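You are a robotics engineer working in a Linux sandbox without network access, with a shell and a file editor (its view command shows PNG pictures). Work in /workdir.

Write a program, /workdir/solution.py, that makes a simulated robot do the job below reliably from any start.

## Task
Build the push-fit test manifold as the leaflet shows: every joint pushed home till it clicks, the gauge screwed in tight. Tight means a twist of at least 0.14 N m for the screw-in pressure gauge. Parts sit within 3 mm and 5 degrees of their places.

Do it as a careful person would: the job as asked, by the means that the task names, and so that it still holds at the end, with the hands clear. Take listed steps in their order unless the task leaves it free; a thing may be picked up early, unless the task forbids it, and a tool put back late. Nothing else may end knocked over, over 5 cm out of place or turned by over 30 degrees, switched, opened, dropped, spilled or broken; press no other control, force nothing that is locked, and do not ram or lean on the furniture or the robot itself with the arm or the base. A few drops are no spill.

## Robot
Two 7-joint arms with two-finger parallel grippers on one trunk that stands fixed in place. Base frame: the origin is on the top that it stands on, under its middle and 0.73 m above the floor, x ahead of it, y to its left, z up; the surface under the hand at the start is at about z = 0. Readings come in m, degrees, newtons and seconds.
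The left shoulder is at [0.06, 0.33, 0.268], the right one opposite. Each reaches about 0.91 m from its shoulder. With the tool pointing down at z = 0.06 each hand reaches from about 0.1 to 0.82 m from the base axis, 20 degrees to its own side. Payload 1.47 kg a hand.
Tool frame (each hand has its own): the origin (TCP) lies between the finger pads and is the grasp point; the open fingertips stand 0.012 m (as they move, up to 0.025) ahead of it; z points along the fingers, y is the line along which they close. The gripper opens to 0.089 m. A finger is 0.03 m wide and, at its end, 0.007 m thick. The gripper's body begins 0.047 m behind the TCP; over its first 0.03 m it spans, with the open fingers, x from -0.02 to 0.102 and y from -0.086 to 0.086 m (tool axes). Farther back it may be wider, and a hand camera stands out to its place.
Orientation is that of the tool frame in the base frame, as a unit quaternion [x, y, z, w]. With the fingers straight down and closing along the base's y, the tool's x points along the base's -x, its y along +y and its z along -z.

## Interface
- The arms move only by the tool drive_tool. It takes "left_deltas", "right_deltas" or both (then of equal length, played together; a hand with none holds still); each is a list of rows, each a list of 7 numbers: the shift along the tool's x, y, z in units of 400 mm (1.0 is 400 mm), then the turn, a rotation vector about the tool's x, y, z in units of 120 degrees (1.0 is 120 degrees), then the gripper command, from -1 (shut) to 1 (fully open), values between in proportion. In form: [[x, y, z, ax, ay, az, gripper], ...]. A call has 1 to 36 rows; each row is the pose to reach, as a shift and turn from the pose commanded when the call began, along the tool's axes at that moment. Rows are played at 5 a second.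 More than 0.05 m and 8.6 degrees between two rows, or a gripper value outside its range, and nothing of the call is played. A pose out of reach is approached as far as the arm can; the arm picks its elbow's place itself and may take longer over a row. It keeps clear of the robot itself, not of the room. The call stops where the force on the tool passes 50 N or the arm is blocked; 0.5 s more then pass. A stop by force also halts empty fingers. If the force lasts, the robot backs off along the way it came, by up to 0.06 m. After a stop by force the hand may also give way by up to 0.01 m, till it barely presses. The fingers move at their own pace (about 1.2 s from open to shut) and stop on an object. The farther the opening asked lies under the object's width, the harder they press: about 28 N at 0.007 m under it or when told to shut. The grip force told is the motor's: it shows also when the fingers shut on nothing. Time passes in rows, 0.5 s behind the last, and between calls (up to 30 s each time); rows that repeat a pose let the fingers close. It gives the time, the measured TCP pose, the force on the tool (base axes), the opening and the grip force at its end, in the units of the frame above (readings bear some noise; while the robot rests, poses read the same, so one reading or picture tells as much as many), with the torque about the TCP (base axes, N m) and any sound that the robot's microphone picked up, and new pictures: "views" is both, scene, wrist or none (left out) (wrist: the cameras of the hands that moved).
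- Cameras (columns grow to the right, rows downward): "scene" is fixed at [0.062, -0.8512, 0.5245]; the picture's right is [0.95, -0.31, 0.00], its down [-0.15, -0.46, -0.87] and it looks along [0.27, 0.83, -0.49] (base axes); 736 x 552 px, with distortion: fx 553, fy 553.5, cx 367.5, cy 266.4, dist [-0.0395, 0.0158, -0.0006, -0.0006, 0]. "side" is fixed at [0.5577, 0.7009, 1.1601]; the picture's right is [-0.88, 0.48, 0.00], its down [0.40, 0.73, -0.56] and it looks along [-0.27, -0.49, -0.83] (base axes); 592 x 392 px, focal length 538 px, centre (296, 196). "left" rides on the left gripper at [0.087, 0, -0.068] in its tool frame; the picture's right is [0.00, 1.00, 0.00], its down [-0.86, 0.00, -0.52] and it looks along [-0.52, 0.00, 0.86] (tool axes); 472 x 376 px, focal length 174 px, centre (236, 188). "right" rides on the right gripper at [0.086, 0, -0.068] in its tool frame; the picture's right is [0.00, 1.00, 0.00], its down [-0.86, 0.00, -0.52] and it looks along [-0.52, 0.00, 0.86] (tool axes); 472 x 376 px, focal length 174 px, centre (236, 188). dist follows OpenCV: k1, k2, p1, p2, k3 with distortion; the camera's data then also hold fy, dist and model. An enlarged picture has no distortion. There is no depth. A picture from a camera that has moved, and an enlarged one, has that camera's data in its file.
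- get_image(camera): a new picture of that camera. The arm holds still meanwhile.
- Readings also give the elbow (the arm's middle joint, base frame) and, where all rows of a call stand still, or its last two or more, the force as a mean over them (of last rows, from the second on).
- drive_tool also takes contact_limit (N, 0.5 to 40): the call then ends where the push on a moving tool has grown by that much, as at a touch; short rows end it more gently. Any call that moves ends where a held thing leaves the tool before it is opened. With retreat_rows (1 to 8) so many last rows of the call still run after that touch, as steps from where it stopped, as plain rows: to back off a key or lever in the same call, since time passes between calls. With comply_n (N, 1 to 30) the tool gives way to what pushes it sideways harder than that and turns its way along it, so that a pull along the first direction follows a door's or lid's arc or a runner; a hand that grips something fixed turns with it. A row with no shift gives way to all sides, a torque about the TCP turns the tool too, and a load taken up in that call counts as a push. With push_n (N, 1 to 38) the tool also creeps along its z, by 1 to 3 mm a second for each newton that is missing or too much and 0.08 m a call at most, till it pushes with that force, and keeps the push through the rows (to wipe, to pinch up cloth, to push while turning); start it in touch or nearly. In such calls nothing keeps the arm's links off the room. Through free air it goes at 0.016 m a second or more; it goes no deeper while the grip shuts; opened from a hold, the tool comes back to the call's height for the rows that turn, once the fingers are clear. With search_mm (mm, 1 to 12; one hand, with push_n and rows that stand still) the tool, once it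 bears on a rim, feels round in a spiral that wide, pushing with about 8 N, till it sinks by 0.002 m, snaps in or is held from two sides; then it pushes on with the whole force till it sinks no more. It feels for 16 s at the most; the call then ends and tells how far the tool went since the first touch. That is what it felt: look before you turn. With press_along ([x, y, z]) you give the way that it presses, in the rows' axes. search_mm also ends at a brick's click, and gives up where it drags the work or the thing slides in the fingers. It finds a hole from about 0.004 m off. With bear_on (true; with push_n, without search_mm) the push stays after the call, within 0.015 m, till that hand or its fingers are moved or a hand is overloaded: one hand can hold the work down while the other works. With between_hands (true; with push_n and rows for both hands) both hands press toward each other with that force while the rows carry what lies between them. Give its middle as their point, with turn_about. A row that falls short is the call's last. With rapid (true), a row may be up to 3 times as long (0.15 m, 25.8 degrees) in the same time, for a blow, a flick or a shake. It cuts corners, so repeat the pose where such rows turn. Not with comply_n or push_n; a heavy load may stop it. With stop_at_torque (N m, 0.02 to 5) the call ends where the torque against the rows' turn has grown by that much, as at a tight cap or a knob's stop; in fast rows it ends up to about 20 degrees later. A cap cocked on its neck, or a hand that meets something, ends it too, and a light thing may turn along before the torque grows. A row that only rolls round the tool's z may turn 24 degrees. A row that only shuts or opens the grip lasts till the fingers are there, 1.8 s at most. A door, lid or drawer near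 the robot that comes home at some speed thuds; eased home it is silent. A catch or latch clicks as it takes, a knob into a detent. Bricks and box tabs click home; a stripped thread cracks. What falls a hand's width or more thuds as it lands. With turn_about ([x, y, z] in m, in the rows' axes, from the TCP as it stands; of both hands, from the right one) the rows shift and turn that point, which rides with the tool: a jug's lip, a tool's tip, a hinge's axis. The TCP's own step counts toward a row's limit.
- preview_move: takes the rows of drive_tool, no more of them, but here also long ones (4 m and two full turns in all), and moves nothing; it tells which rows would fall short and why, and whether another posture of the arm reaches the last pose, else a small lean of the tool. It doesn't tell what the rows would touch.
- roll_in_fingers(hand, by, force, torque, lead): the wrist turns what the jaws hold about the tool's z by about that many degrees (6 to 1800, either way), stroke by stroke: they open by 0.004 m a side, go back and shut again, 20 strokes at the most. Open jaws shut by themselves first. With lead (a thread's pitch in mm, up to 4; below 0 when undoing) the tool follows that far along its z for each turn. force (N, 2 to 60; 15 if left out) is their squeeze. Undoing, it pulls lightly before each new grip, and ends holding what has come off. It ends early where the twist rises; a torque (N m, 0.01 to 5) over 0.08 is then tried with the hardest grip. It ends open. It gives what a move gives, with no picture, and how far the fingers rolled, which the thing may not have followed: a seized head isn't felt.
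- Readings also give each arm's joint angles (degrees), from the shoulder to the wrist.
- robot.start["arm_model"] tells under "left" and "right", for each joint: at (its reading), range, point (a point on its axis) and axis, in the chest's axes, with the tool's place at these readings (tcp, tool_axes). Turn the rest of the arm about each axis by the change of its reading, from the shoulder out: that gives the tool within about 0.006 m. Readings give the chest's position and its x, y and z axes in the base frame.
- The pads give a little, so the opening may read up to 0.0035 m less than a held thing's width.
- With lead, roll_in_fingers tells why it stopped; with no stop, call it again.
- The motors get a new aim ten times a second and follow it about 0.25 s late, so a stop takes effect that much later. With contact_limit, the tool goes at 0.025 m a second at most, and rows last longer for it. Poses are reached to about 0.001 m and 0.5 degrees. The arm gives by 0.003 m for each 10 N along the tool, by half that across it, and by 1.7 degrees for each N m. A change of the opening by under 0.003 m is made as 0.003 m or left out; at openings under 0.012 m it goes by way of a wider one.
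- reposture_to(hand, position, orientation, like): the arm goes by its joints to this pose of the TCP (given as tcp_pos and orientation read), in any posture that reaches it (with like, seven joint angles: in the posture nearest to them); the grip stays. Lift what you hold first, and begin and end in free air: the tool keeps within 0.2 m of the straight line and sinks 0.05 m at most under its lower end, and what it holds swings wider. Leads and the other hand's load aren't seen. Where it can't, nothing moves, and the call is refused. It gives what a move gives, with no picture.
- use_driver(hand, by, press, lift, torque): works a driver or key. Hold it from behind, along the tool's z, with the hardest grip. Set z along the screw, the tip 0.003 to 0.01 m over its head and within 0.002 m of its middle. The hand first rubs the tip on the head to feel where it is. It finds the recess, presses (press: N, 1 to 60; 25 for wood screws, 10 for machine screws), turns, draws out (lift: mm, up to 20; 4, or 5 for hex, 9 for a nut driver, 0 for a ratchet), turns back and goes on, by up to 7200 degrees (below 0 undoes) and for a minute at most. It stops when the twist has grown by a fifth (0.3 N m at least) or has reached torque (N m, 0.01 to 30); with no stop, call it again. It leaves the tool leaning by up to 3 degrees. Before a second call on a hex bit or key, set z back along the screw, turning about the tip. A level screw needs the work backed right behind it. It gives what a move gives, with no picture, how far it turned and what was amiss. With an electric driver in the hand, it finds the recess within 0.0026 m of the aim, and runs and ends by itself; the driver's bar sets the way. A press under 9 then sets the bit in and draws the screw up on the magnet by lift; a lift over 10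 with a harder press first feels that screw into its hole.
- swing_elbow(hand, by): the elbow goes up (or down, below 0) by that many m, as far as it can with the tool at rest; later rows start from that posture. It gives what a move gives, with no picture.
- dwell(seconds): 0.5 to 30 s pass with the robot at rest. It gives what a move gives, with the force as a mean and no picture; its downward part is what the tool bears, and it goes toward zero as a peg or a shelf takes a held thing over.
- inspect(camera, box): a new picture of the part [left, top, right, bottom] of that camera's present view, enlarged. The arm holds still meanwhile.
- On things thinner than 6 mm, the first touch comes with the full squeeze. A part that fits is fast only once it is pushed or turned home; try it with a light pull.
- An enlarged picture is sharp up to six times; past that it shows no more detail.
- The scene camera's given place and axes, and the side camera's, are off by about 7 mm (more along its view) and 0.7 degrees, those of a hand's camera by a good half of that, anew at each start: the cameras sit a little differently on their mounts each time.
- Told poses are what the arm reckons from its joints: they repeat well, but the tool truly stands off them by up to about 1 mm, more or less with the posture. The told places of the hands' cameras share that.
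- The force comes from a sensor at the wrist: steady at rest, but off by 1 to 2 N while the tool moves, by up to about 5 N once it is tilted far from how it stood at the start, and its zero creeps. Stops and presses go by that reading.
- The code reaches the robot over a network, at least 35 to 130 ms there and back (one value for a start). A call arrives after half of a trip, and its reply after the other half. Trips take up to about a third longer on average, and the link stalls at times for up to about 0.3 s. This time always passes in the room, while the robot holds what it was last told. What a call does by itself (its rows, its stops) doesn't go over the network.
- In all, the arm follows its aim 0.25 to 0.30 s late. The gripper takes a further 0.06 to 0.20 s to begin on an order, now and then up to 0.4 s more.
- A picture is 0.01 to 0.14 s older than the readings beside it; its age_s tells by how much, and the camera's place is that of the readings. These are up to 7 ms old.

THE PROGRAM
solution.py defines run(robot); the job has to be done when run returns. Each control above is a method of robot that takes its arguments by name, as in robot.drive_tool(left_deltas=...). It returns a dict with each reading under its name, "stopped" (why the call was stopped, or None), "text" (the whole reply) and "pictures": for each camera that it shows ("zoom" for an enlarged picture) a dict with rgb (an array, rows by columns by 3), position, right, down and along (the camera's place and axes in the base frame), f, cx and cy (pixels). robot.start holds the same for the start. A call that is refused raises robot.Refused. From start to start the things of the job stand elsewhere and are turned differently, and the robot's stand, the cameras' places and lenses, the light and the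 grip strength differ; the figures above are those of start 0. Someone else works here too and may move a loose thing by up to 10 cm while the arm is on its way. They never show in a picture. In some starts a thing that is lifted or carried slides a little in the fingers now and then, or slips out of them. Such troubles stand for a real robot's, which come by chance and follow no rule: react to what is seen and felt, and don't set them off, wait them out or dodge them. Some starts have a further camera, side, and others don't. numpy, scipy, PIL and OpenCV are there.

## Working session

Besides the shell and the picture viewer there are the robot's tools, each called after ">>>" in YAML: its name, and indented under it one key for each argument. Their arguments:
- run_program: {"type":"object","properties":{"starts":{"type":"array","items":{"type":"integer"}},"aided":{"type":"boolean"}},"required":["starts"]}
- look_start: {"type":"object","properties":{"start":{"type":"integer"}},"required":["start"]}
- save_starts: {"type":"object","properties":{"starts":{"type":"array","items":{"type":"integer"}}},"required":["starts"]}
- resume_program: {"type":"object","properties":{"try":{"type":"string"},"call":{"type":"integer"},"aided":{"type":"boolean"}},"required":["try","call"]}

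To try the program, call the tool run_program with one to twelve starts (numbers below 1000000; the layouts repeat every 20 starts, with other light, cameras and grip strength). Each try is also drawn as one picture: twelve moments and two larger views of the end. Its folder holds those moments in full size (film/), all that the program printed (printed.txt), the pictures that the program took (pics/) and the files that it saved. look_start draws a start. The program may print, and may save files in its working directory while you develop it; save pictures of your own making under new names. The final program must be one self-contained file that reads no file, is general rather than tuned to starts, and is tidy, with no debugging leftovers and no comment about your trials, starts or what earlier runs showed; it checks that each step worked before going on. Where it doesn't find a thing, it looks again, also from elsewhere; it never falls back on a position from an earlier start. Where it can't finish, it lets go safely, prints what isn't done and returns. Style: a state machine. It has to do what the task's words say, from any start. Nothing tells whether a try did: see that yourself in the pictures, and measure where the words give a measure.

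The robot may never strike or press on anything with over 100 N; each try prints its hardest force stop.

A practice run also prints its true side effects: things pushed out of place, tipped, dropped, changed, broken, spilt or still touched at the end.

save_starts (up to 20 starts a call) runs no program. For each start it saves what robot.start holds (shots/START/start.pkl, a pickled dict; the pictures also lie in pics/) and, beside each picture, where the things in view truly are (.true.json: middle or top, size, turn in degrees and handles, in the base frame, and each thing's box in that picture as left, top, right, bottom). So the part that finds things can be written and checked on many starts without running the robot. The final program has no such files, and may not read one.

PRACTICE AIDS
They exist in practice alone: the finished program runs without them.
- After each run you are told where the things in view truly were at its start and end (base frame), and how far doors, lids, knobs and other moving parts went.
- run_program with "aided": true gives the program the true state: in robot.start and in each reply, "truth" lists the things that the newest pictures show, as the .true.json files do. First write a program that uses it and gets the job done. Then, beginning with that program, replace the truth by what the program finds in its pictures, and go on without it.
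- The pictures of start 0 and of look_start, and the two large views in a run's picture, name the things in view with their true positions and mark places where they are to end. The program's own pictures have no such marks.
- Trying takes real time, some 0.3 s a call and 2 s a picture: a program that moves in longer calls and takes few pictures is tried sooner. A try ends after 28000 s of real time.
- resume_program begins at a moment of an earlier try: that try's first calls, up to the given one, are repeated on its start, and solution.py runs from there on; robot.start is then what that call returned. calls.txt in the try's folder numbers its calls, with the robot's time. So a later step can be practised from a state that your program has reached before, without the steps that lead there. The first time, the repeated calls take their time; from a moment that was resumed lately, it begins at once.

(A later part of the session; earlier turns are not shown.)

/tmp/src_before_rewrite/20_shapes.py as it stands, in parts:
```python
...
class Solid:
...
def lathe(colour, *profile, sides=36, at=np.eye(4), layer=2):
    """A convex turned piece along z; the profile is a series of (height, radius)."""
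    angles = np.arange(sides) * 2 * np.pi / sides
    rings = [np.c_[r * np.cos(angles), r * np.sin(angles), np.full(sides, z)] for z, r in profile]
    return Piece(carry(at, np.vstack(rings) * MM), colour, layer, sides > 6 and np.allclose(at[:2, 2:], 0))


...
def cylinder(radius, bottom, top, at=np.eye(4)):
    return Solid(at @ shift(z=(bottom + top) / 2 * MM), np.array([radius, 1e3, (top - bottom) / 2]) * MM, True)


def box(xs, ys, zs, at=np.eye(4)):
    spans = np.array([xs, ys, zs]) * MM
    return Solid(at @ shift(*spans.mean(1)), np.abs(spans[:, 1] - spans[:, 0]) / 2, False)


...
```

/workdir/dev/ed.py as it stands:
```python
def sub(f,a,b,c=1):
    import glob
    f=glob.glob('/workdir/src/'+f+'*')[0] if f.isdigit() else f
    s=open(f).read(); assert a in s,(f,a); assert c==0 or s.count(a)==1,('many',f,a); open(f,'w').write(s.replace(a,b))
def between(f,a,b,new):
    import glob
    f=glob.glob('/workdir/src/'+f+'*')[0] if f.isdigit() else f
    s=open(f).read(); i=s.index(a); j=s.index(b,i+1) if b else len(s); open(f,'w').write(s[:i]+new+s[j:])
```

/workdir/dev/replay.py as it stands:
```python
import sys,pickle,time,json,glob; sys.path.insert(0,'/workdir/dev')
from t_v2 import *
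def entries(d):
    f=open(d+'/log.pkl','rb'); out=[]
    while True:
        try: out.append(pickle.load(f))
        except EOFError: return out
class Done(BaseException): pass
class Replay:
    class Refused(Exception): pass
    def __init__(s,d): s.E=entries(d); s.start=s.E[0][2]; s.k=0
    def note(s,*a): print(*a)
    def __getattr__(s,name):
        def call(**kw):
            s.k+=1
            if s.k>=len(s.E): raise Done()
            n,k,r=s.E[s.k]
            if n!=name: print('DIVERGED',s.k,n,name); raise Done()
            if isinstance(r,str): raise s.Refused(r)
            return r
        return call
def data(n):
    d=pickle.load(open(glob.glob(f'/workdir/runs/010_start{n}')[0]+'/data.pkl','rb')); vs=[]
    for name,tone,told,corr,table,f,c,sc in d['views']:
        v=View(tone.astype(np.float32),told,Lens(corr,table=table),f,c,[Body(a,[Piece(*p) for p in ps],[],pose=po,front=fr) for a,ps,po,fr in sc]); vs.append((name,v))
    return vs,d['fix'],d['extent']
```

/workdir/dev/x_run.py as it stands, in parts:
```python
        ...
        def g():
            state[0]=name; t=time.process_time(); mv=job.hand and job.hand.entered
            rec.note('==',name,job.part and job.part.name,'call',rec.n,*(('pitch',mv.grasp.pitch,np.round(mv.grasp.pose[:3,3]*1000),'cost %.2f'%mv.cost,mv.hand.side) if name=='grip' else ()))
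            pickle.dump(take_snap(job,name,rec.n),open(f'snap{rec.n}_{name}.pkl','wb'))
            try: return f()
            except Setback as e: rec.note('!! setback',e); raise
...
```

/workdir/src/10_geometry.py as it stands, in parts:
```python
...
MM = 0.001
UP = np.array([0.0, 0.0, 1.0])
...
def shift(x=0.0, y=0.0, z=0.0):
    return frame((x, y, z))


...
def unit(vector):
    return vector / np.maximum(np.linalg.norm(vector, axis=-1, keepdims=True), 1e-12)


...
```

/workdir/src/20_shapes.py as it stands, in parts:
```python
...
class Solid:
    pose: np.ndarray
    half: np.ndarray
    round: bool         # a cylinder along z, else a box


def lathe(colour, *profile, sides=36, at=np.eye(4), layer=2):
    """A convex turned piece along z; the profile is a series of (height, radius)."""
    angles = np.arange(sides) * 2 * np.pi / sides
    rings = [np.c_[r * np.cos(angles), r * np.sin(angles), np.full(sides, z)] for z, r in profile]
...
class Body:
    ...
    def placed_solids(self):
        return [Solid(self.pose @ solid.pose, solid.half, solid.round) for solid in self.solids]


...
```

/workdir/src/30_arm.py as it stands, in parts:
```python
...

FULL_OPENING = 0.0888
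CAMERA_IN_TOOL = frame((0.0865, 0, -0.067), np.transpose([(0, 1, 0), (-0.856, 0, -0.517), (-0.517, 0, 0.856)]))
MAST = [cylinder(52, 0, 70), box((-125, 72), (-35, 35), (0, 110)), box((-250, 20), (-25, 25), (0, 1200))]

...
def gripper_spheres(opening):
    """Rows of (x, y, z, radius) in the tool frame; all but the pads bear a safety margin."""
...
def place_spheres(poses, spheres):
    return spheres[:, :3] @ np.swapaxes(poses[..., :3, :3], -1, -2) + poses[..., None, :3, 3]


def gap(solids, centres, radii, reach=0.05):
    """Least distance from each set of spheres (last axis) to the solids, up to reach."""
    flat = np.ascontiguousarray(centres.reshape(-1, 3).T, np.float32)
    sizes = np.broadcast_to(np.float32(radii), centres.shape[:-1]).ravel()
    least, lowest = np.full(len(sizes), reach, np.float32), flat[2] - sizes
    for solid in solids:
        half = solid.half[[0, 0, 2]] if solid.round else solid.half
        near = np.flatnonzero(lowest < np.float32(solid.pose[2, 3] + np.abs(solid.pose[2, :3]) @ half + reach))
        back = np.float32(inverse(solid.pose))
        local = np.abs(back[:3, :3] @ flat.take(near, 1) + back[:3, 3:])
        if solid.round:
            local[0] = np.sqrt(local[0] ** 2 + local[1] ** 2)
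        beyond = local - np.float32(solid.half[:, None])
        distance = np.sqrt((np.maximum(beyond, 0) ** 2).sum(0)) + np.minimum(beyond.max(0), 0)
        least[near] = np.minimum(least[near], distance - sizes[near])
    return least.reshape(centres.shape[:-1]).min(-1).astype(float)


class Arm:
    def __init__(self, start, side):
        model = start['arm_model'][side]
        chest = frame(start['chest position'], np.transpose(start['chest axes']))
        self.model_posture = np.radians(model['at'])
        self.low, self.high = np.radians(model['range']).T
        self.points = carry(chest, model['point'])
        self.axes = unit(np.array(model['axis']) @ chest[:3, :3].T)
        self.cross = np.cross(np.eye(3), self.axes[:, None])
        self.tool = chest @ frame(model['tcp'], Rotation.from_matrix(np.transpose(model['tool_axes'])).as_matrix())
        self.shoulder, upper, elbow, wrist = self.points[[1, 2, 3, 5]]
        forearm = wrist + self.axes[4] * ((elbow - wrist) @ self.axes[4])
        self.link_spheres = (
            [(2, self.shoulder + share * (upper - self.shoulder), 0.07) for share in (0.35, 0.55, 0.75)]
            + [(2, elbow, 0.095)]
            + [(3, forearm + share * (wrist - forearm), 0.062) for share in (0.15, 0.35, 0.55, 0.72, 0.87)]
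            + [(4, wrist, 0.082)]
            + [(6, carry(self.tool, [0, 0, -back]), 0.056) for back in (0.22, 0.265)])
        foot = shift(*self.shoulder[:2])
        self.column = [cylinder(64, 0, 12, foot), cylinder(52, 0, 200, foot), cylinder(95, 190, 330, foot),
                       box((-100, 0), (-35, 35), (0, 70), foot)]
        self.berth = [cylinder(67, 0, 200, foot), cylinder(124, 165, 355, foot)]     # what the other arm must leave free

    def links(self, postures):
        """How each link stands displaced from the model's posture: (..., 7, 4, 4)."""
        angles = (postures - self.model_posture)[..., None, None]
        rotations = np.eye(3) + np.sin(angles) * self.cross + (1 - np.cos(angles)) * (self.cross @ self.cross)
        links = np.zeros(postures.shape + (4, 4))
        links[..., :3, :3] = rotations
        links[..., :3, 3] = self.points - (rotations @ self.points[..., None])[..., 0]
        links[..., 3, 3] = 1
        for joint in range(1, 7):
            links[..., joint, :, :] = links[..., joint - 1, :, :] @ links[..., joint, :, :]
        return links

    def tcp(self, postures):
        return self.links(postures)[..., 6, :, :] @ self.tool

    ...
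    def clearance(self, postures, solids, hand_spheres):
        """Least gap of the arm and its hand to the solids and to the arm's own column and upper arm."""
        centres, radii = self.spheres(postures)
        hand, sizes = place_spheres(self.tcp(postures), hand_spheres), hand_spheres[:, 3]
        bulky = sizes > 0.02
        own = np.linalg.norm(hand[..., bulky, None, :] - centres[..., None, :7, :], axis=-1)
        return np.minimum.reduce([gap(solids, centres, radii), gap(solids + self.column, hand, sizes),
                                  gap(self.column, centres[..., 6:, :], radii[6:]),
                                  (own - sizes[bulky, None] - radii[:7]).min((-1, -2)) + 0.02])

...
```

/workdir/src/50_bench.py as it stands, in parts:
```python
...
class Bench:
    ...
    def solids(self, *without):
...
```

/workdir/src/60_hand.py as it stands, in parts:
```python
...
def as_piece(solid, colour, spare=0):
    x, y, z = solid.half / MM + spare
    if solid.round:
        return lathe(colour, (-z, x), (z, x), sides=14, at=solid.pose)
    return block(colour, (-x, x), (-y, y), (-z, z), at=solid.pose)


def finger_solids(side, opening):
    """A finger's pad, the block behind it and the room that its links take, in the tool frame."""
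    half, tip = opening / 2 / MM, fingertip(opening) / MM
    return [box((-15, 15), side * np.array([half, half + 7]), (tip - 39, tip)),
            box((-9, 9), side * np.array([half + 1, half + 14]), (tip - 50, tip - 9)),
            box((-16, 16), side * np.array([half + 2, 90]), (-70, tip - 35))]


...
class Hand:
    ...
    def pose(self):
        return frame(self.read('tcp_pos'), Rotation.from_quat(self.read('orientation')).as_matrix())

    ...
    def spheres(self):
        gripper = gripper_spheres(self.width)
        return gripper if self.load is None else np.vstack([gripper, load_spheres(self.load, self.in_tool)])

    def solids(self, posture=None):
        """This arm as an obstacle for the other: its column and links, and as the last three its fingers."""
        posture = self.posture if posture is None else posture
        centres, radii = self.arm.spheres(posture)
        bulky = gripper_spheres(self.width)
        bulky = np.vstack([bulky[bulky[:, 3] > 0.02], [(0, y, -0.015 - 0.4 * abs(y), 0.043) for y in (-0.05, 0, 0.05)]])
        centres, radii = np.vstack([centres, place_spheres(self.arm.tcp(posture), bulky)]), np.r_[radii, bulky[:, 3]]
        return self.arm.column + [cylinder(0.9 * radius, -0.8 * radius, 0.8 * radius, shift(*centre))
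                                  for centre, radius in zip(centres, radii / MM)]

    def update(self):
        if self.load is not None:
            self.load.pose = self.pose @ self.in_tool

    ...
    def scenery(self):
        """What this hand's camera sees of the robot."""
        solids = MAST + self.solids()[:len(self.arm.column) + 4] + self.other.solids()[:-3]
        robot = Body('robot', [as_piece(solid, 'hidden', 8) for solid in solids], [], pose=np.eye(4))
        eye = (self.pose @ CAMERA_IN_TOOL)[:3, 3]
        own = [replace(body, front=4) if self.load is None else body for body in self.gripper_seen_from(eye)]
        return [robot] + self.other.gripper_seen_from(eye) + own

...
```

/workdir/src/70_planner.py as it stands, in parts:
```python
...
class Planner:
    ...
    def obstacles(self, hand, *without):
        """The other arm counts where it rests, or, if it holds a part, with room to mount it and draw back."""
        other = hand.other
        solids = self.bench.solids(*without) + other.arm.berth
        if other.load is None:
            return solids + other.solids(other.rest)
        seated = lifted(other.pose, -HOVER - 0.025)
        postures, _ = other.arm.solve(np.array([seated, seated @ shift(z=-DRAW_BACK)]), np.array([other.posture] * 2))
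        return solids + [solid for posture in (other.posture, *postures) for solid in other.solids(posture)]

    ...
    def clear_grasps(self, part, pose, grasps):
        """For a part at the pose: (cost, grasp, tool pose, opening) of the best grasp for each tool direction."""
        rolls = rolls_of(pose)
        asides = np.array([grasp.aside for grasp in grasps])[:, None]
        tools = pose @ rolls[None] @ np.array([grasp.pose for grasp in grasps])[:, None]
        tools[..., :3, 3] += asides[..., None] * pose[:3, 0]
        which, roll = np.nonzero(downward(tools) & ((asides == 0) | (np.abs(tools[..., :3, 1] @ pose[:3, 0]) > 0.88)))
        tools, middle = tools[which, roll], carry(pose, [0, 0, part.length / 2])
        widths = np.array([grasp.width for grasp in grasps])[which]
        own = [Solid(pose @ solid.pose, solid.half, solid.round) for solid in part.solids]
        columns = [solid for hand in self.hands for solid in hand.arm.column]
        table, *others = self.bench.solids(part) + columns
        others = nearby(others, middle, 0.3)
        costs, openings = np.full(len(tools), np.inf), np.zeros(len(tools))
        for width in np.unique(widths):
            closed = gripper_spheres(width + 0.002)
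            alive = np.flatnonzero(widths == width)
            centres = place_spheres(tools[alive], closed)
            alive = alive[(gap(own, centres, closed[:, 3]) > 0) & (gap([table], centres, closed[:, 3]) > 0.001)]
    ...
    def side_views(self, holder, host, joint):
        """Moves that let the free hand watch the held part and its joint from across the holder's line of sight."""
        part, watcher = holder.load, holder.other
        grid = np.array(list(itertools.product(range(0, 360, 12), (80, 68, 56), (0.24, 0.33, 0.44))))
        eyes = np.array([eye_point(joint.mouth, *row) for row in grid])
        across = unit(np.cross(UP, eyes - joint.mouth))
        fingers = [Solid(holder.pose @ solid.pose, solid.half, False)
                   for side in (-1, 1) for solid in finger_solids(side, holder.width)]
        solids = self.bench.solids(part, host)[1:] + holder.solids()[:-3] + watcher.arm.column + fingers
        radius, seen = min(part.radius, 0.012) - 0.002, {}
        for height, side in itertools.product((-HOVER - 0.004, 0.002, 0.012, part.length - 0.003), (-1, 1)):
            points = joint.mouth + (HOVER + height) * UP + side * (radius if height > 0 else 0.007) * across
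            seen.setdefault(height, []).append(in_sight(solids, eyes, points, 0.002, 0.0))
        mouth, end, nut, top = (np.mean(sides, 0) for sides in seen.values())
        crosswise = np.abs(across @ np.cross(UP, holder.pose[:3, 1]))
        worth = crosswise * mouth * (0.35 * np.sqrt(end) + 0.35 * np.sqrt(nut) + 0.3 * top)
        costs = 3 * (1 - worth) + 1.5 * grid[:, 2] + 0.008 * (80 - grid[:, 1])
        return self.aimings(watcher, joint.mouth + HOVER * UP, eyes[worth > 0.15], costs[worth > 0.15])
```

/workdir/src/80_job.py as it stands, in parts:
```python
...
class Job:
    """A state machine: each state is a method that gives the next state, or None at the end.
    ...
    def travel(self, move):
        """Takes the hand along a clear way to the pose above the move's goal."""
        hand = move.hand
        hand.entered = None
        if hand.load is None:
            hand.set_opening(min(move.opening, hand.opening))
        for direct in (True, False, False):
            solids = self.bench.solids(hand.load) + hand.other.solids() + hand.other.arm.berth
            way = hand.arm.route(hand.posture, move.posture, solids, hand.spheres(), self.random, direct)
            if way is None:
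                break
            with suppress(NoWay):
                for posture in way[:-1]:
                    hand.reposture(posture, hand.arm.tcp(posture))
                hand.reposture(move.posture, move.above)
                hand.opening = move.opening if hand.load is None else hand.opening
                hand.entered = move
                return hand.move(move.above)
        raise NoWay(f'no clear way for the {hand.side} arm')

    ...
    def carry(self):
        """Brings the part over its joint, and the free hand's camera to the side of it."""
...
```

```bash
cd /workdir && python - <<'EOF'
import sys; sys.path.insert(0,'dev')
from ed import *
sub('20','''    round: bool         # a cylinder along z, else a box
''','''    round: bool         # a cylinder along z, else a box
    bulge: float = 0.0  # it is thicker by this all round

    def moved(self, pose):
        return replace(self, pose=pose @ self.pose)
''')
sub('20',"return [Solid(self.pose @ solid.pose, solid.half, solid.round) for solid in self.solids]","return [solid.moved(self.pose) for solid in self.solids]")
sub('70',"own = [Solid(pose @ solid.pose, solid.half, solid.round) for solid in part.solids]","own = [solid.moved(pose) for solid in part.solids]")
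sub('70','''        fingers = [Solid(holder.pose @ solid.pose, solid.half, False)
                   for side in (-1, 1) for solid in finger_solids(side, holder.width)]''','''        fingers = [solid.moved(holder.pose) for side in (-1, 1) for solid in finger_solids(side, holder.width)]''')
sub('30','''        near = np.flatnonzero(lowest < np.float32(solid.pose[2, 3] + np.abs(solid.pose[2, :3]) @ half + reach))''','''        near = np.flatnonzero(lowest < np.float32(solid.pose[2, 3] + np.abs(solid.pose[2, :3]) @ half + solid.bulge + reach))''')
sub('30',"distance - sizes[near])","distance - sizes[near] - np.float32(solid.bulge))")
between('30','        self.link_spheres = (','    def links(self','''        along = unit(upper - self.shoulder)
        self.link_spheres = (
            [(1, self.shoulder + out * self.axes[1] + up * along, 0.057) for out, up in ((0.068, 0), (0.066, 0.06), (0.04, 0.12))]
            + [(2, self.shoulder + share * (upper - self.shoulder), 0.066) for share in (0.55, 0.75)]
            + [(2, elbow, 0.095)]
            + [(3, forearm + share * (wrist - forearm), 0.062) for share in (0.15, 0.35, 0.55, 0.72, 0.87)]
            + [(4, wrist, 0.082)]
            + [(6, carry(self.tool, [0, 0, -back]), 0.056) for back in (0.22, 0.265)])
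        foot = shift(*self.shoulder[:2])
        self.column = [cylinder(64, 0, 12, foot), cylinder(52, 0, 200, foot), cylinder(58, 200, 320, foot),
                       box((-100, 0), (-35, 35), (0, 70), foot)]
        self.berth = [replace(solid, bulge=SELF_GAP) for solid in self.column[1:]] + self.column[:1]

''')
sub('30','''        own = np.linalg.norm(hand[..., bulky, None, :] - centres[..., None, :7, :], axis=-1)
        return np.minimum.reduce([gap(solids, centres, radii), gap(solids + self.column, hand, sizes),
                                  gap(self.column, centres[..., 6:, :], radii[6:]),
                                  (own - sizes[bulky, None] - radii[:7]).min((-1, -2)) + 0.02])''','''        own = np.linalg.norm(hand[..., bulky, None, :] - centres[..., None, :9, :], axis=-1)
        own += np.where(np.arange(9) < 3, -SELF_GAP, 0.02)
        return np.minimum.reduce([gap(solids, centres, radii), gap(solids + self.berth, hand, sizes),
                                  gap(self.berth, centres[..., 8:, :], radii[8:]),
                                  (own - sizes[bulky, None] - radii[:9]).min((-1, -2))])''')
sub('30','''FULL_OPENING = 0.0888
''','''FULL_OPENING = 0.0888
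SELF_GAP = 0.018    # the robot will not come nearer to itself than this
''')
between('60','    def solids(self, posture=None):','    def update(self)','''    def solids(self, posture=None, spare=SELF_GAP):
        """This arm as an obstacle for the other: its column and links, and as the last three its fingers."""
        posture = self.posture if posture is None else posture
        centres, radii = self.arm.spheres(posture)
        bulky = gripper_spheres(self.width)
        bulky = np.vstack([bulky[bulky[:, 3] > 0.02], [(0, y, -0.015 - 0.4 * abs(y), 0.043) for y in (-0.05, 0, 0.05)]])
        centres, radii = np.vstack([centres, place_spheres(self.arm.tcp(posture), bulky)]), np.r_[radii, bulky[:, 3]]
        radii[:5] += spare      # the others are generous as they are
        return ((self.arm.berth if spare else self.arm.column)
                + [Solid(shift(*centre), np.zeros(3), False, radius) for centre, radius in zip(centres, radii)])

''')
sub('60','''    x, y, z = solid.half / MM + spare
    if solid.round:
''','''    x, y, z = (solid.half + solid.bulge) / MM + spare
    if solid.bulge:
        return lathe(colour, (-z, 0.5 * x), (-0.5 * z, x), (0.5 * z, x), (z, 0.5 * x), sides=10, at=solid.pose)
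    if solid.round:
''')
sub('60',"solids = MAST + self.solids()[:len(self.arm.column) + 4] + self.other.solids()[:-3]","solids = MAST + self.solids(spare=0)[:len(self.arm.column) + 6] + self.other.solids(spare=0)[:-3]")
sub('70',"solids = self.bench.solids(*without) + other.arm.berth\n","solids = self.bench.solids(*without)\n")
sub('80',"hand.other.solids() + hand.other.arm.berth","hand.other.solids()")
sub('70',"holder.solids()[:-3]","holder.solids(spare=0)[:-3]")
sub('70',"columns = [solid for hand in self.hands for solid in hand.arm.column]","columns = [solid for hand in self.hands for solid in hand.arm.berth]")
EOF
cat > dev/t25.py <<'EOF'
from replay import *
rows=[]
for d in sys.argv[1:]:
    E=entries(d); st=E[0][2]; last=st
    class Rb: start=st; Refused=KeyError
    if 'pictures' not in st or 'left' not in st['pictures']: continue
    job=Job(Rb()); H={h.side:h for h in job.hands}
    for i,(n,k,r) in enumerate(E[1:],1):
        if n=='reposture_to':
            h=H[k['hand']]; s=h.side; ok=not isinstance(r,str)
            q=np.radians(r[s+'_joint angles'] if ok else k['like']); g=gripper_spheres(h.width); hc=place_spheres(h.arm.tcp(q),g); c,rad=h.arm.spheres(q); A=np.vstack([hc,c]); RA=np.r_[g[:,3],rad]
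            O=h.other.solids(); cs=np.array([gap([x],A,RA,.2) for x in O])
            rows.append((ok,d[-10:],i,s,round(cs.min()*1000),int(cs.argmin()),round(1000*float(h.arm.clearance(q,[],g))),round(np.degrees(h.other.posture[0]))))
        if not isinstance(r,str) and 'left_width' in r: job.link.reading.update(r)
for name,f in (('other',lambda r:r[4]),('own',lambda r:r[6])):
    print(name); [print('  ',*r[1:]) for r in sorted([r for r in rows if r[0]],key=f)[:8]]
print('refused'); [print('  ',*r[1:]) for r in list({str(r[3:]):r for r in rows if not r[0]}.values())[:16]]
print([h.arm.axes[1]@np.cross(UP,unit(h.arm.tool[:3,3]-h.arm.shoulder)) for h in job.hands])
EOF
python dev/t25.py $(ls runs/01[3-7]_start*/log.pkl | xargs -n1 dirname) 2>&1 | cut -c1-170
```

```text
other
   15_start72 37 left -12 4 50 -38
   15_start72 40 left -9 4 50 -38
   15_start76 84 left -9 4 50 -43
   15_start76 36 left -6 5 50 -43
   15_start76 143 left -4 4 50 -43
   14_start62 64 left -3 4 50 -43
   14_start60 61 left 3 4 50 -44
   14_start65 58 left 7 4 50 -43
own
   17_start69 148 right 200 0 20 -42
   17_start62 53 left 172 28 40 49
   17_start64 53 left 200 0 47 56
   3_start100 1 right 200 0 50 69
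   3_start100 2 left 200 0 50 4
   3_start100 13 left 200 0 50 4
   3_start100 14 right 160 7 50 -45
   3_start100 17 right 174 1 50 -45
refused
   14_start60 60 left -19 4 50 -44
   14_start62 50 right 41 1 50 -44
   14_start62 55 right 47 1 50 -44
   15_start68 47 left -24 4 50 -43
   15_start68 52 left -23 4 50 -43
   15_start68 57 left -20 4 50 -43
   15_start68 62 left -19 4 50 -43
   15_start75 73 left -22 4 50 -38
   15_start75 68 left -20 4 50 -38
   15_start76 46 right 42 1 50 -43
   17_start62 316 left -18 4 50 -43
[np.float64(0.9205188535424416), np.float64(0.3910062676787361)]
```

```bash
cd /workdir && wc -l src/*.py dev/*.py && cat src/10_geometry.py src/20_shapes.py
```

```text
    84 src/10_geometry.py
   167 src/20_shapes.py
   213 src/30_arm.py
   352 src/40_vision.py
   194 src/50_bench.py
   263 src/60_hand.py
   364 src/70_planner.py
   483 src/80_job.py
    10 dev/build.py
    13 dev/c2.py
     8 dev/ed.py
    29 dev/fake.py
     9 dev/fm.py
    22 dev/hooks.py
     7 dev/lib.py
    10 dev/ov.py
    26 dev/replay.py
    17 dev/seatlog.py
    19 dev/t10.py
    54 dev/t11.py
    19 dev/t12.py
    23 dev/t13.py
    12 dev/t14.py
     6 dev/t15.py
    17 dev/t16.py
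    10 dev/t17.py
     9 dev/t18.py
    21 dev/t19.py
    14 dev/t20.py
     9 dev/t21.py
    14 dev/t22.py
    33 dev/t23.py
    12 dev/t24.py
    18 dev/t25.py
    11 dev/t3.py
     8 dev/t4.py
    29 dev/t5.py
    37 dev/t6.py
    12 dev/t7.py
    27 dev/t8.py
    18 dev/t9.py
    17 dev/t_arm.py
    19 dev/t_v1.py
    33 dev/t_v2.py
    23 dev/viz.py
    24 dev/x_data.py
    15 dev/x_find.py
    23 dev/x_keep.py
    19 dev/x_leaf.py
    76 dev/x_run.py
    17 dev/x_screw.py
    28 dev/x_survey.py
    21 dev/x_turn.py
  3018 total
import itertools
from contextlib import suppress
from dataclasses import dataclass, field, replace

import cv2
import numpy as np
from scipy.sparse.csgraph import dijkstra
from scipy.spatial.transform import Rotation

MM = 0.001
UP = np.array([0.0, 0.0, 1.0])


class Setback(Exception):
    """A step did not come out as it should; the job takes stock and tries again."""


class NoWay(Setback):
    """The planner found no clear way, or the robot refused the one that it found."""


# ---------------------------------------------------------------------------
# Poses are 4 x 4 matrices; lengths are in metres unless a name says otherwise.
# ---------------------------------------------------------------------------

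def frame(origin=(0, 0, 0), axes=None):
    pose = np.eye(4)
    pose[:3, 3] = origin
    if axes is not None:
        pose[:3, :3] = axes
    return pose


def shift(x=0.0, y=0.0, z=0.0):
    return frame((x, y, z))


def turn(axis, degrees):
    return frame(axes=Rotation.from_euler(axis, degrees, degrees=True).as_matrix())


def nudge(vector):
    """The pose for a shift (first three) and a rotation vector in radians (last three)."""
    return frame(vector[:3], cv2.Rodrigues(np.array(vector[3:], float))[0])


def inverse(pose):
    return frame(-pose[:3, 3] @ pose[:3, :3], pose[:3, :3].T)


def carry(pose, points):
    return np.asarray(points) @ pose[:3, :3].T + pose[:3, 3]


def unit(vector):
    return vector / np.maximum(np.linalg.norm(vector, axis=-1, keepdims=True), 1e-12)


def rotation_vector(pose):
    """In degrees."""
    return Rotation.from_matrix(pose[:3, :3]).as_rotvec(degrees=True)


def bearing(vector):
    return np.degrees(np.arctan2(vector[1], vector[0]))


def wrapped(degrees):
    return (degrees + 180.0) % 360.0 - 180.0


def rolled_like(pose, other):
    """The pose, rolled about its own z to come as close as it can to the other."""
    return pose @ turn('z', -bearing(other[:3, :2].T @ pose[:3, 0]))


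def lean(pose):
    """Degrees between the pose's z and straight up."""
    return np.degrees(np.arccos(np.clip(pose[2, 2], -1, 1)))


def tool_pose(position, yaw=0.0, pitch=0.0):
    """Fingers down. At yaw 0 the camera is on the robot's side; pitch leans the fingertips to it."""
    return shift(*position) @ turn('z', yaw) @ turn('y', 180 + pitch)


# ---------------------------------------------------------------------------
# What the kit looks like. A shape is a set of coloured convex pieces for the
# cameras and a few coarse solids for keeping clear. Sizes are given in mm.
# ---------------------------------------------------------------------------

@dataclass
class Piece:
    corners: np.ndarray
    colour: str
    layer: int = 2      # lower layers are painted first, whatever their distance
    coaxial: bool = False


@dataclass
class Solid:
    pose: np.ndarray
    half: np.ndarray
    round: bool         # a cylinder along z, else a box
    bulge: float = 0.0  # it is thicker by this all round

    def moved(self, pose):
        return replace(self, pose=pose @ self.pose)


def lathe(colour, *profile, sides=36, at=np.eye(4), layer=2):
    """A convex turned piece along z; the profile is a series of (height, radius)."""
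    angles = np.arange(sides) * 2 * np.pi / sides
    rings = [np.c_[r * np.cos(angles), r * np.sin(angles), np.full(sides, z)] for z, r in profile]
    return Piece(carry(at, np.vstack(rings) * MM), colour, layer, sides > 6 and np.allclose(at[:2, 2:], 0))


def hexagon(colour, bottom, top, radius):
    return lathe(colour, (bottom, radius), (top, radius), sides=6, at=turn('z', 30))


def block(colour, xs, ys, zs, at=np.eye(4), layer=2):
    return Piece(carry(at, np.array(list(itertools.product(xs, ys, zs))) * MM), colour, layer)


def cylinder(radius, bottom, top, at=np.eye(4)):
    return Solid(at @ shift(z=(bottom + top) / 2 * MM), np.array([radius, 1e3, (top - bottom) / 2]) * MM, True)


def box(xs, ys, zs, at=np.eye(4)):
    spans = np.array([xs, ys, zs]) * MM
    return Solid(at @ shift(*spans.mean(1)), np.abs(spans[:, 1] - spans[:, 0]) / 2, False)


def spot(x, y, z=0.0):
    return shift(x * MM, y * MM, z * MM)


@dataclass(eq=False)
class Body:
    """A thing of the kit. A part's origin is the middle of the end that goes down, z its axis."""
    name: str
    pieces: list
    solids: list
    length: float = 0.0
    radius: float = 0.0
    grips: tuple = ()   # where the fingers may hold it: (from, to) along z, half the width, its middle's x
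    pose: np.ndarray = None
    sunk: float = 0.0   # how much of its lower end is out of sight in a hole
    front: int = 0      # bodies with a higher number are painted over those with a lower one

    def point(self, height):
        return carry(self.pose, [0, 0, height])

    def middle(self):
        return self.point(self.length / 2)

    def placed_solids(self):
        return [solid.moved(self.pose) for solid in self.solids]


def socket_pieces(at=np.eye(4), collet='grey'):
    """The collet and ribbed nut of a push-fit socket whose mouth is at z = 0, facing down."""
    return [lathe('black', (-0.05, 7.9), at=at),
            lathe(collet, (0, 11), (3, 11), at=at),
            lathe('white', (3, 12.3), (4.2, 13.4), (16, 13.4), (18, 11.7), at=at)]


def make_pipe(colour, length, tape):
    pieces = [lathe('copper', (0, 7.5), (tape[0], 7.5)),
              lathe(colour, (tape[0], 7.6), (tape[1], 7.6)),
              lathe('copper', (tape[1], 7.5), (length, 7.5)),
              lathe('bore', (length + 0.05, 6.7)), lathe('bore', (-0.05, 6.7))]
    return Body(colour + ' pipe', pieces, [cylinder(7.5, 0, length)], length * MM, 7.5 * MM, ((0, length, 7.5, 0),))


def make_parts():
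    lever_side, nut = spot(0, 0, 37) @ turn('y', 90), (4, 16, 13.3, 0)
    parts = [
        make_pipe('red', 130, (94, 106)),
        make_pipe('blue', 75, (39, 51)),
        make_pipe('green', 100, (64, 76)),
        make_pipe('yellow', 60, (24, 36)),
        Body('gauge fitting',
             socket_pieces() + [lathe('white', (18, 11.7), (27, 11.7)),
                                hexagon('white', 27, 41, 13.6),
                                lathe('brass', (41.05, 8)), lathe('hidden', (41.1, 6.6))],
             [cylinder(13.5, 0, 41)], 41 * MM, 13.4 * MM, (nut, (27, 41, 12.9, 0))),
        Body('gauge',
             [lathe('brass', (0, 6.5), (12, 6.5)), lathe('brass', (12, 8), (20, 8)),
              lathe('black', (20, 24.5), (38, 24.5)), lathe('chrome', (38, 25), (43, 25)),
              lathe('white', (43.05, 22))],
             [cylinder(8, 0, 20), cylinder(25, 20, 43)], 43 * MM, 25 * MM, ((20, 43, 25, 0),)),
        Body('relief valve',
             socket_pieces() + [lathe('white', (18, 11.7), (26, 11.7)),
                                lathe('brass', (26, 11.2), (35, 11.2)),
                                lathe('brass', (35, 9), (58, 9)),
                                lathe('red', (58, 9.5), (59, 10.4), (66, 10.4), (68, 8.5))],
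             [cylinder(13.4, 0, 36), cylinder(10.5, 36, 68)], 68 * MM, 13.4 * MM, (nut, (56, 68, 10.3, 0))),
        Body('shut-off valve',
             socket_pieces() + socket_pieces(spot(0, 0, 74) @ turn('x', 180))
             + [lathe('white', (18, 11.7), (21, 11.7)), lathe('white', (53, 11.7), (56, 11.7)),
                lathe('white', (21, 11.6), (23, 12.9), (51, 12.9), (53, 11.6)),
                lathe('white', (12, 6.5), (18.8, 6.5), at=lever_side),
                block('blue', (18.8, 23.5), (-5, 5), (29.5, 66.5))],
             [cylinder(13.4, 0, 74), box((12, 24), (-5.5, 5.5), (29.5, 66.5))], 74 * MM, 13.4 * MM,
             (nut, (58, 70, 13.3, 0), (30, 51, 18.3, 5.4))),
        Body('stop end',
             socket_pieces() + [lathe('white', (18, 11.7), (26, 11.7), (28.5, 10.6), (31, 9.2))],
             [cylinder(13.4, 0, 31)], 31 * MM, 13.4 * MM, (nut,))]
    return {part.name: part for part in parts}


TEES = {'green': -95, 'red': 0, 'blue': 95}     # mm along the manifold's y; its dots lie toward -x
TEE_TOP = 72
BOARD_TOP = 5
PEGS = ((-45, 80), (-45, 0), (45, 80), (0, -80))
CUP = (45, 0)
RACK_HOLES = ((-40, -30), (-40, 30), (40, -30), (40, 30))
RACK_TOP, RACK_FLOOR = 22, 5


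def make_fixtures():
    header = spot(0, 0, 36) @ turn('x', -90)
    pieces = [block('white', (-44, 44), (-184, 184), (0, 20), layer=0),
              lathe('copper', (-178, 7.5), (160, 7.5), at=header, layer=1),
              lathe('brass', (160, 10), (178, 10), at=header), lathe('brass', (178, 4), (198, 4), at=header)]
    solids = [box((-44, 44), (-184, 184), (0, 20)), cylinder(14, -180, 185, header), cylinder(5, 185, 210, header)]
    for colour, y in TEES.items():
        pieces += [lathe(colour, (20, 7), at=spot(-31, y), layer=1),
                   lathe('white', (y - 33, 13), (y + 33, 13), at=header, layer=1.5)]
        pieces += socket_pieces(spot(0, y, TEE_TOP) @ turn('x', 180), colour)
        solids.append(cylinder(13.5, 20, TEE_TOP, spot(0, y)))
    manifold = Body('manifold', pieces, solids)

    board = Body('board',
                 [block('wood', (-75, 75), (-110, 110), (0, BOARD_TOP), layer=0),
                  lathe('wood', (5, 13.5), (14, 13.5), at=spot(*CUP)), lathe('bore', (14.05, 7), at=spot(*CUP))],
                 [box((-75, 75), (-110, 110), (-20, BOARD_TOP)), cylinder(13.5, 0, 15, spot(*CUP))]
                 + [cylinder(6.5, 0, 16, spot(*peg)) for peg in PEGS])

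    rack_box = (-70, 70), (-60, 60), (0, RACK_TOP)
    holes = [lathe('bore', (RACK_TOP, 8.3), at=spot(*hole), layer=1) for hole in RACK_HOLES]
    rack = Body('rack', [block('wood', *rack_box, layer=0)] + holes, [box(*rack_box)])

    sheet = turn('y', 27)
    leaflet = Body('leaflet', [block('white', (0, 1), (-210, 210), (0, 110), at=sheet),
                               block('hidden', (0, 1), (-210, 210), (110, 297), at=sheet)],
                   [box((-2, 60), (-213, 213), (0, 302), sheet), box((60, 200), (-213, 213), (0, 110)),
                    box((110, 200), (-213, 213), (0, 270))])
    return {body.name: body for body in (manifold, board, rack, leaflet)}
```

```bash
cd /workdir && cat src/30_arm.py
```

```text
# ---------------------------------------------------------------------------
# The arms: kinematics (batched over postures, in radians) and keeping clear
# ---------------------------------------------------------------------------

FULL_OPENING = 0.0888
SELF_GAP = 0.018    # the robot will not come nearer to itself than this
CAMERA_IN_TOOL = frame((0.0865, 0, -0.067), np.transpose([(0, 1, 0), (-0.856, 0, -0.517), (-0.517, 0, 0.856)]))
MAST = [cylinder(52, 0, 70), box((-125, 72), (-35, 35), (0, 110)), box((-250, 20), (-25, 25), (0, 1200))]


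def fingertip(opening):
    """How far the fingertips stand ahead of the TCP: the fingers swing on 55 mm links."""
    return np.sqrt(0.055 ** 2 - (opening / 2 - 0.0089) ** 2) - 0.030


def gripper_spheres(opening):
    """Rows of (x, y, z, radius) in the tool frame; all but the pads bear a safety margin."""
    half, tip = opening / 2 / MM, fingertip(opening) / MM
    joint = np.array([half + 11, tip - 43])
    knuckle = np.array([60 + 0.45 * half, -42 - 0.5 * half])
    finger = [(x, half + 3.5, tip - back, 3.5) for x in (-11.5, -4, 4, 11.5) for back in (3.5, 11, 22, 33)]
    finger += [(x, half + 6.5, tip - back, 6.5) for x in (-3, 3) for back in (16.5, 27, 38)]
    finger += [(0, *(joint + share * (knuckle - joint)), 11) for share in (0, 0.33, 0.66, 0.9)]
    finger += [(0, 30, -65, 26), (0, 26, -100, 33), (0, 15, -140, 44)]
    rest = [(0, 0, -65, 26), (0, 0, -180, 52), (-43, 0, -103, 29), (93.5, 0, -82, 27), (70, 0, -103, 13),
            (52, 0, -117, 13)]
    return np.vstack([finger, np.multiply(finger, (1, -1, 1, 1)), rest]) * MM


def load_spheres(part, in_tool):
    """Spheres that cover a held part."""
    spheres = []
    for solid in part.solids:
        radius = solid.half[0] * (1 if solid.round else 1.4)
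        span = max(solid.half[2] - 0.5 * radius, 0)
        heights = np.linspace(-span, span, 2 + int(2 * span / radius))
        spheres.append(np.c_[carry(in_tool @ solid.pose, np.outer(heights, UP)), np.full(len(heights), radius)])
    return np.vstack(spheres)


def place_spheres(poses, spheres):
    return spheres[:, :3] @ np.swapaxes(poses[..., :3, :3], -1, -2) + poses[..., None, :3, 3]


def gap(solids, centres, radii, reach=0.05):
    """Least distance from each set of spheres (last axis) to the solids, up to reach."""
    flat = np.ascontiguousarray(centres.reshape(-1, 3).T, np.float32)
    sizes = np.broadcast_to(np.float32(radii), centres.shape[:-1]).ravel()
    least, lowest = np.full(len(sizes), reach, np.float32), flat[2] - sizes
    for solid in solids:
        half = solid.half[[0, 0, 2]] if solid.round else solid.half
        near = np.flatnonzero(lowest < np.float32(solid.pose[2, 3] + np.abs(solid.pose[2, :3]) @ half + solid.bulge + reach))
        back = np.float32(inverse(solid.pose))
        local = np.abs(back[:3, :3] @ flat.take(near, 1) + back[:3, 3:])
        if solid.round:
            local[0] = np.sqrt(local[0] ** 2 + local[1] ** 2)
        beyond = local - np.float32(solid.half[:, None])
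        distance = np.sqrt((np.maximum(beyond, 0) ** 2).sum(0)) + np.minimum(beyond.max(0), 0)
        least[near] = np.minimum(least[near], distance - sizes[near] - np.float32(solid.bulge))
    return least.reshape(centres.shape[:-1]).min(-1).astype(float)


class Arm:
    def __init__(self, start, side):
        model = start['arm_model'][side]
        chest = frame(start['chest position'], np.transpose(start['chest axes']))
        self.model_posture = np.radians(model['at'])
        self.low, self.high = np.radians(model['range']).T
        self.points = carry(chest, model['point'])
        self.axes = unit(np.array(model['axis']) @ chest[:3, :3].T)
        self.cross = np.cross(np.eye(3), self.axes[:, None])
        self.tool = chest @ frame(model['tcp'], Rotation.from_matrix(np.transpose(model['tool_axes'])).as_matrix())
        self.shoulder, upper, elbow, wrist = self.points[[1, 2, 3, 5]]
        forearm = wrist + self.axes[4] * ((elbow - wrist) @ self.axes[4])
        along = unit(upper - self.shoulder)
        self.link_spheres = (
            [(1, self.shoulder + out * self.axes[1] + up * along, 0.057) for out, up in ((0.068, 0), (0.066, 0.06), (0.04, 0.12))]
            + [(2, self.shoulder + share * (upper - self.shoulder), 0.066) for share in (0.55, 0.75)]
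            + [(2, elbow, 0.095)]
            + [(3, forearm + share * (wrist - forearm), 0.062) for share in (0.15, 0.35, 0.55, 0.72, 0.87)]
            + [(4, wrist, 0.082)]
            + [(6, carry(self.tool, [0, 0, -back]), 0.056) for back in (0.22, 0.265)])
        foot = shift(*self.shoulder[:2])
        self.column = [cylinder(64, 0, 12, foot), cylinder(52, 0, 200, foot), cylinder(58, 200, 320, foot),
                       box((-100, 0), (-35, 35), (0, 70), foot)]
        self.berth = [replace(solid, bulge=SELF_GAP) for solid in self.column[1:]] + self.column[:1]

    def links(self, postures):
        """How each link stands displaced from the model's posture: (..., 7, 4, 4)."""
        angles = (postures - self.model_posture)[..., None, None]
        rotations = np.eye(3) + np.sin(angles) * self.cross + (1 - np.cos(angles)) * (self.cross @ self.cross)
        links = np.zeros(postures.shape + (4, 4))
        links[..., :3, :3] = rotations
        links[..., :3, 3] = self.points - (rotations @ self.points[..., None])[..., 0]
        links[..., 3, 3] = 1
        for joint in range(1, 7):
            links[..., joint, :, :] = links[..., joint - 1, :, :] @ links[..., joint, :, :]
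        return links

    def tcp(self, postures):
        return self.links(postures)[..., 6, :, :] @ self.tool

    def spheres(self, postures):
        links = self.links(postures)
        centres = [links[..., link, :3, :3] @ centre + links[..., link, :3, 3] for link, centre, _ in self.link_spheres]
        return np.stack(centres, -2), np.array([radius for _, _, radius in self.link_spheres])

    def solve(self, goals, postures, rounds=8, free=np.ones(7)):
        """Least joint motion toward the goals, as the robot itself follows rows. Also: which arrived."""
        for _ in range(rounds):
            links = self.links(postures)
            tcp = links[:, 6] @ self.tool
            axes = (links[..., :3, :3] @ self.axes[..., None])[..., 0]
            points = (links[..., :3, :3] @ self.points[..., None])[..., 0] + links[..., :3, 3]
            jacobian = np.concatenate([np.cross(axes, tcp[:, None, :3, 3] - points), 0.3 * axes], -1) * free[:, None]
            twist = Rotation.from_matrix(goals[..., :3, :3] @ np.swapaxes(tcp[:, :3, :3], 1, 2)).as_rotvec()
            error = np.c_[goals[..., :3, 3] - tcp[:, :3, 3], 0.3 * twist]
            normal = np.swapaxes(jacobian, 1, 2) @ jacobian + 1e-4 * np.eye(6)
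            step = (jacobian @ np.linalg.solve(normal, error[..., None]))[..., 0]
            postures = postures + step / np.maximum(1, np.abs(step).max(1, keepdims=True) / 0.6)
        return postures, np.linalg.norm(error, axis=1) < 0.001

    def postures_for(self, goals):
        """Different postures that reach each goal, with the goal's index for each."""
        variants = np.radians([(0, -10, swivel, 120, roll, bend, 0) for swivel in (0, -50, 50)
                               for roll, bend in ((0, 70), (110, 70), (-110, 70), (0, -50))])
        index = np.repeat(np.arange(len(goals)), len(variants))
        seeds = np.tile(variants, (len(goals), 1))
        wrists = (goals @ [0, 0, -0.25, 1])[index, :3] - self.shoulder
        seeds[:, 0] = np.arctan2(wrists[:, 1], wrists[:, 0]) * np.sign(self.axes[0, 2]) - seeds[:, 2]
        apart = np.swapaxes(self.tcp(seeds), 1, 2)[:, :3, :3] @ goals[index, :3, :3]
        handedness = np.sign(self.axes[6] @ self.tool[:3, 2])
        seeds[:, 6] = handedness * np.arctan2(apart[:, 1, 0] - apart[:, 0, 1], apart[:, 0, 0] + apart[:, 1, 1])
        postures, arrived = self.solve(goals[index], seeds, 18, np.array([1, 1, 0, 1, 1, 1, 1.0]))
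        postures = np.radians(wrapped(np.degrees(postures)))
        keep = np.flatnonzero(arrived & self.comfortable(postures))
        _, first = np.unique(np.c_[index[keep], np.round(postures[keep] / 0.1)], axis=0, return_index=True)
        return postures[keep[first]], index[keep[first]]

    def comfortable(self, postures):
        """Away from the joints' stops, from a stretched or folded elbow and from a folded wrist."""
        degrees = np.degrees(postures)
        inside = ((postures > self.low + 0.12) & (postures < self.high - 0.12)).all(-1)
        return (inside & (np.abs(degrees[..., 0]) < 140) & (degrees[..., 3] > 25) & (degrees[..., 3] < 165)
                & (degrees[..., 5] < 145))

    def strain(self, postures):
        """How awkward a posture is: 0 for an easy one, about 1 for a poor one."""
        degrees = np.degrees(postures)
        to_stop = np.degrees(np.minimum(postures - self.low, self.high - postures)).min(-1)
        return (np.abs(degrees[..., 2]) / 300 + 0.3 * (degrees[..., 5] < 0) + np.maximum(0, 25 - to_stop) / 40
                + np.maximum(0, 40 - np.abs(degrees[..., 5])) / 60 + np.maximum(0, degrees[..., 5] - 115) / 50
                + np.maximum(0, degrees[..., 3] - 145) / 40 + np.maximum(0, 50 - degrees[..., 3]) / 40)

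    def clearance(self, postures, solids, hand_spheres):
        """Least gap of the arm and its hand to the solids and to the arm's own column and upper arm."""
        centres, radii = self.spheres(postures)
        hand, sizes = place_spheres(self.tcp(postures), hand_spheres), hand_spheres[:, 3]
        bulky = sizes > 0.02
        own = np.linalg.norm(hand[..., bulky, None, :] - centres[..., None, :9, :], axis=-1)
        own += np.where(np.arange(9) < 3, -SELF_GAP, 0.02)
        return np.minimum.reduce([gap(solids, centres, radii), gap(solids + self.berth, hand, sizes),
                                  gap(self.berth, centres[..., 8:, :], radii[8:]),
                                  (own - sizes[bulky, None] - radii[:9]).min((-1, -2))])

    def glides(self, start, end, solids, hand_spheres, margin):
        """Whether the straight way in the joints is clear, and tame enough for reposture_to."""
        way = np.linspace(start, end, 3 + int(np.abs(end - start).max() / 0.045))
        places = self.tcp(way)[:, :3, 3]
        chord = places[-1] - places[0]
        share = np.clip((places - places[0]) @ chord / max(chord @ chord, 1e-9), 0, 1)
        if np.linalg.norm(places - places[0] - np.outer(share, chord), axis=1).max() > 0.17:
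            return False
        if places[:, 2].min() < places[[0, -1], 2].min() - 0.04:
            return False
        clearance = self.clearance(way, solids, hand_spheres)
        from_start = np.linalg.norm(places - places[0], axis=1)
        from_end = np.linalg.norm(places - places[-1], axis=1)
        needed = np.minimum(margin, np.minimum(clearance[0] + 0.15 * from_start, clearance[-1] + 0.15 * from_end))
        return bool((clearance >= needed - 0.001).all())

    def route(self, start, end, solids, hand_spheres, random, direct=True, margin=0.025):
        """Postures to pass on a clear way from start to end (the last is end), or None."""
        if direct and self.glides(start, end, solids, hand_spheres, margin):
            return [end]
        for spread in (0.25, 0.6):
            ends = np.array([start, end] * 3)
            raised = self.tcp(ends)
            raised[:, 2, 3] += np.repeat([0.06, 0.13, 0.22], 2)
            between = start + random.random((70, 7)) ** 0.5 * (end - start) * random.random((70, 1)) * 1.3
            nodes = np.vstack([self.solve(raised, ends)[0], between + random.normal(0, spread, between.shape)])
            nodes = nodes[self.comfortable(nodes) & (self.clearance(nodes, solids, hand_spheres) > margin)]
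            nodes = np.vstack([start, end, nodes])
            cost = np.abs(nodes[:, None] - nodes).max(-1) + 0.3 * np.linalg.norm(nodes[:, None] - nodes, axis=-1) + 1
            cost[0, 1] = cost[1, 0] = np.inf
            passed = set()
            for _ in range(150):
                lengths, before = dijkstra(cost, indices=0, return_predecessors=True)
                if np.isinf(lengths[1]):
                    break
                path = [1]
                while path[0] != 0:
                    path.insert(0, before[path[0]])
                for leg in zip(path, path[1:]):
                    if leg not in passed and not self.glides(*nodes[list(leg)], solids, hand_spheres, margin):
                        cost[leg] = cost[leg[::-1]] = np.inf
                        break
                    passed.add(leg)
                else:
                    return list(nodes[path[1:]])
        return None
```

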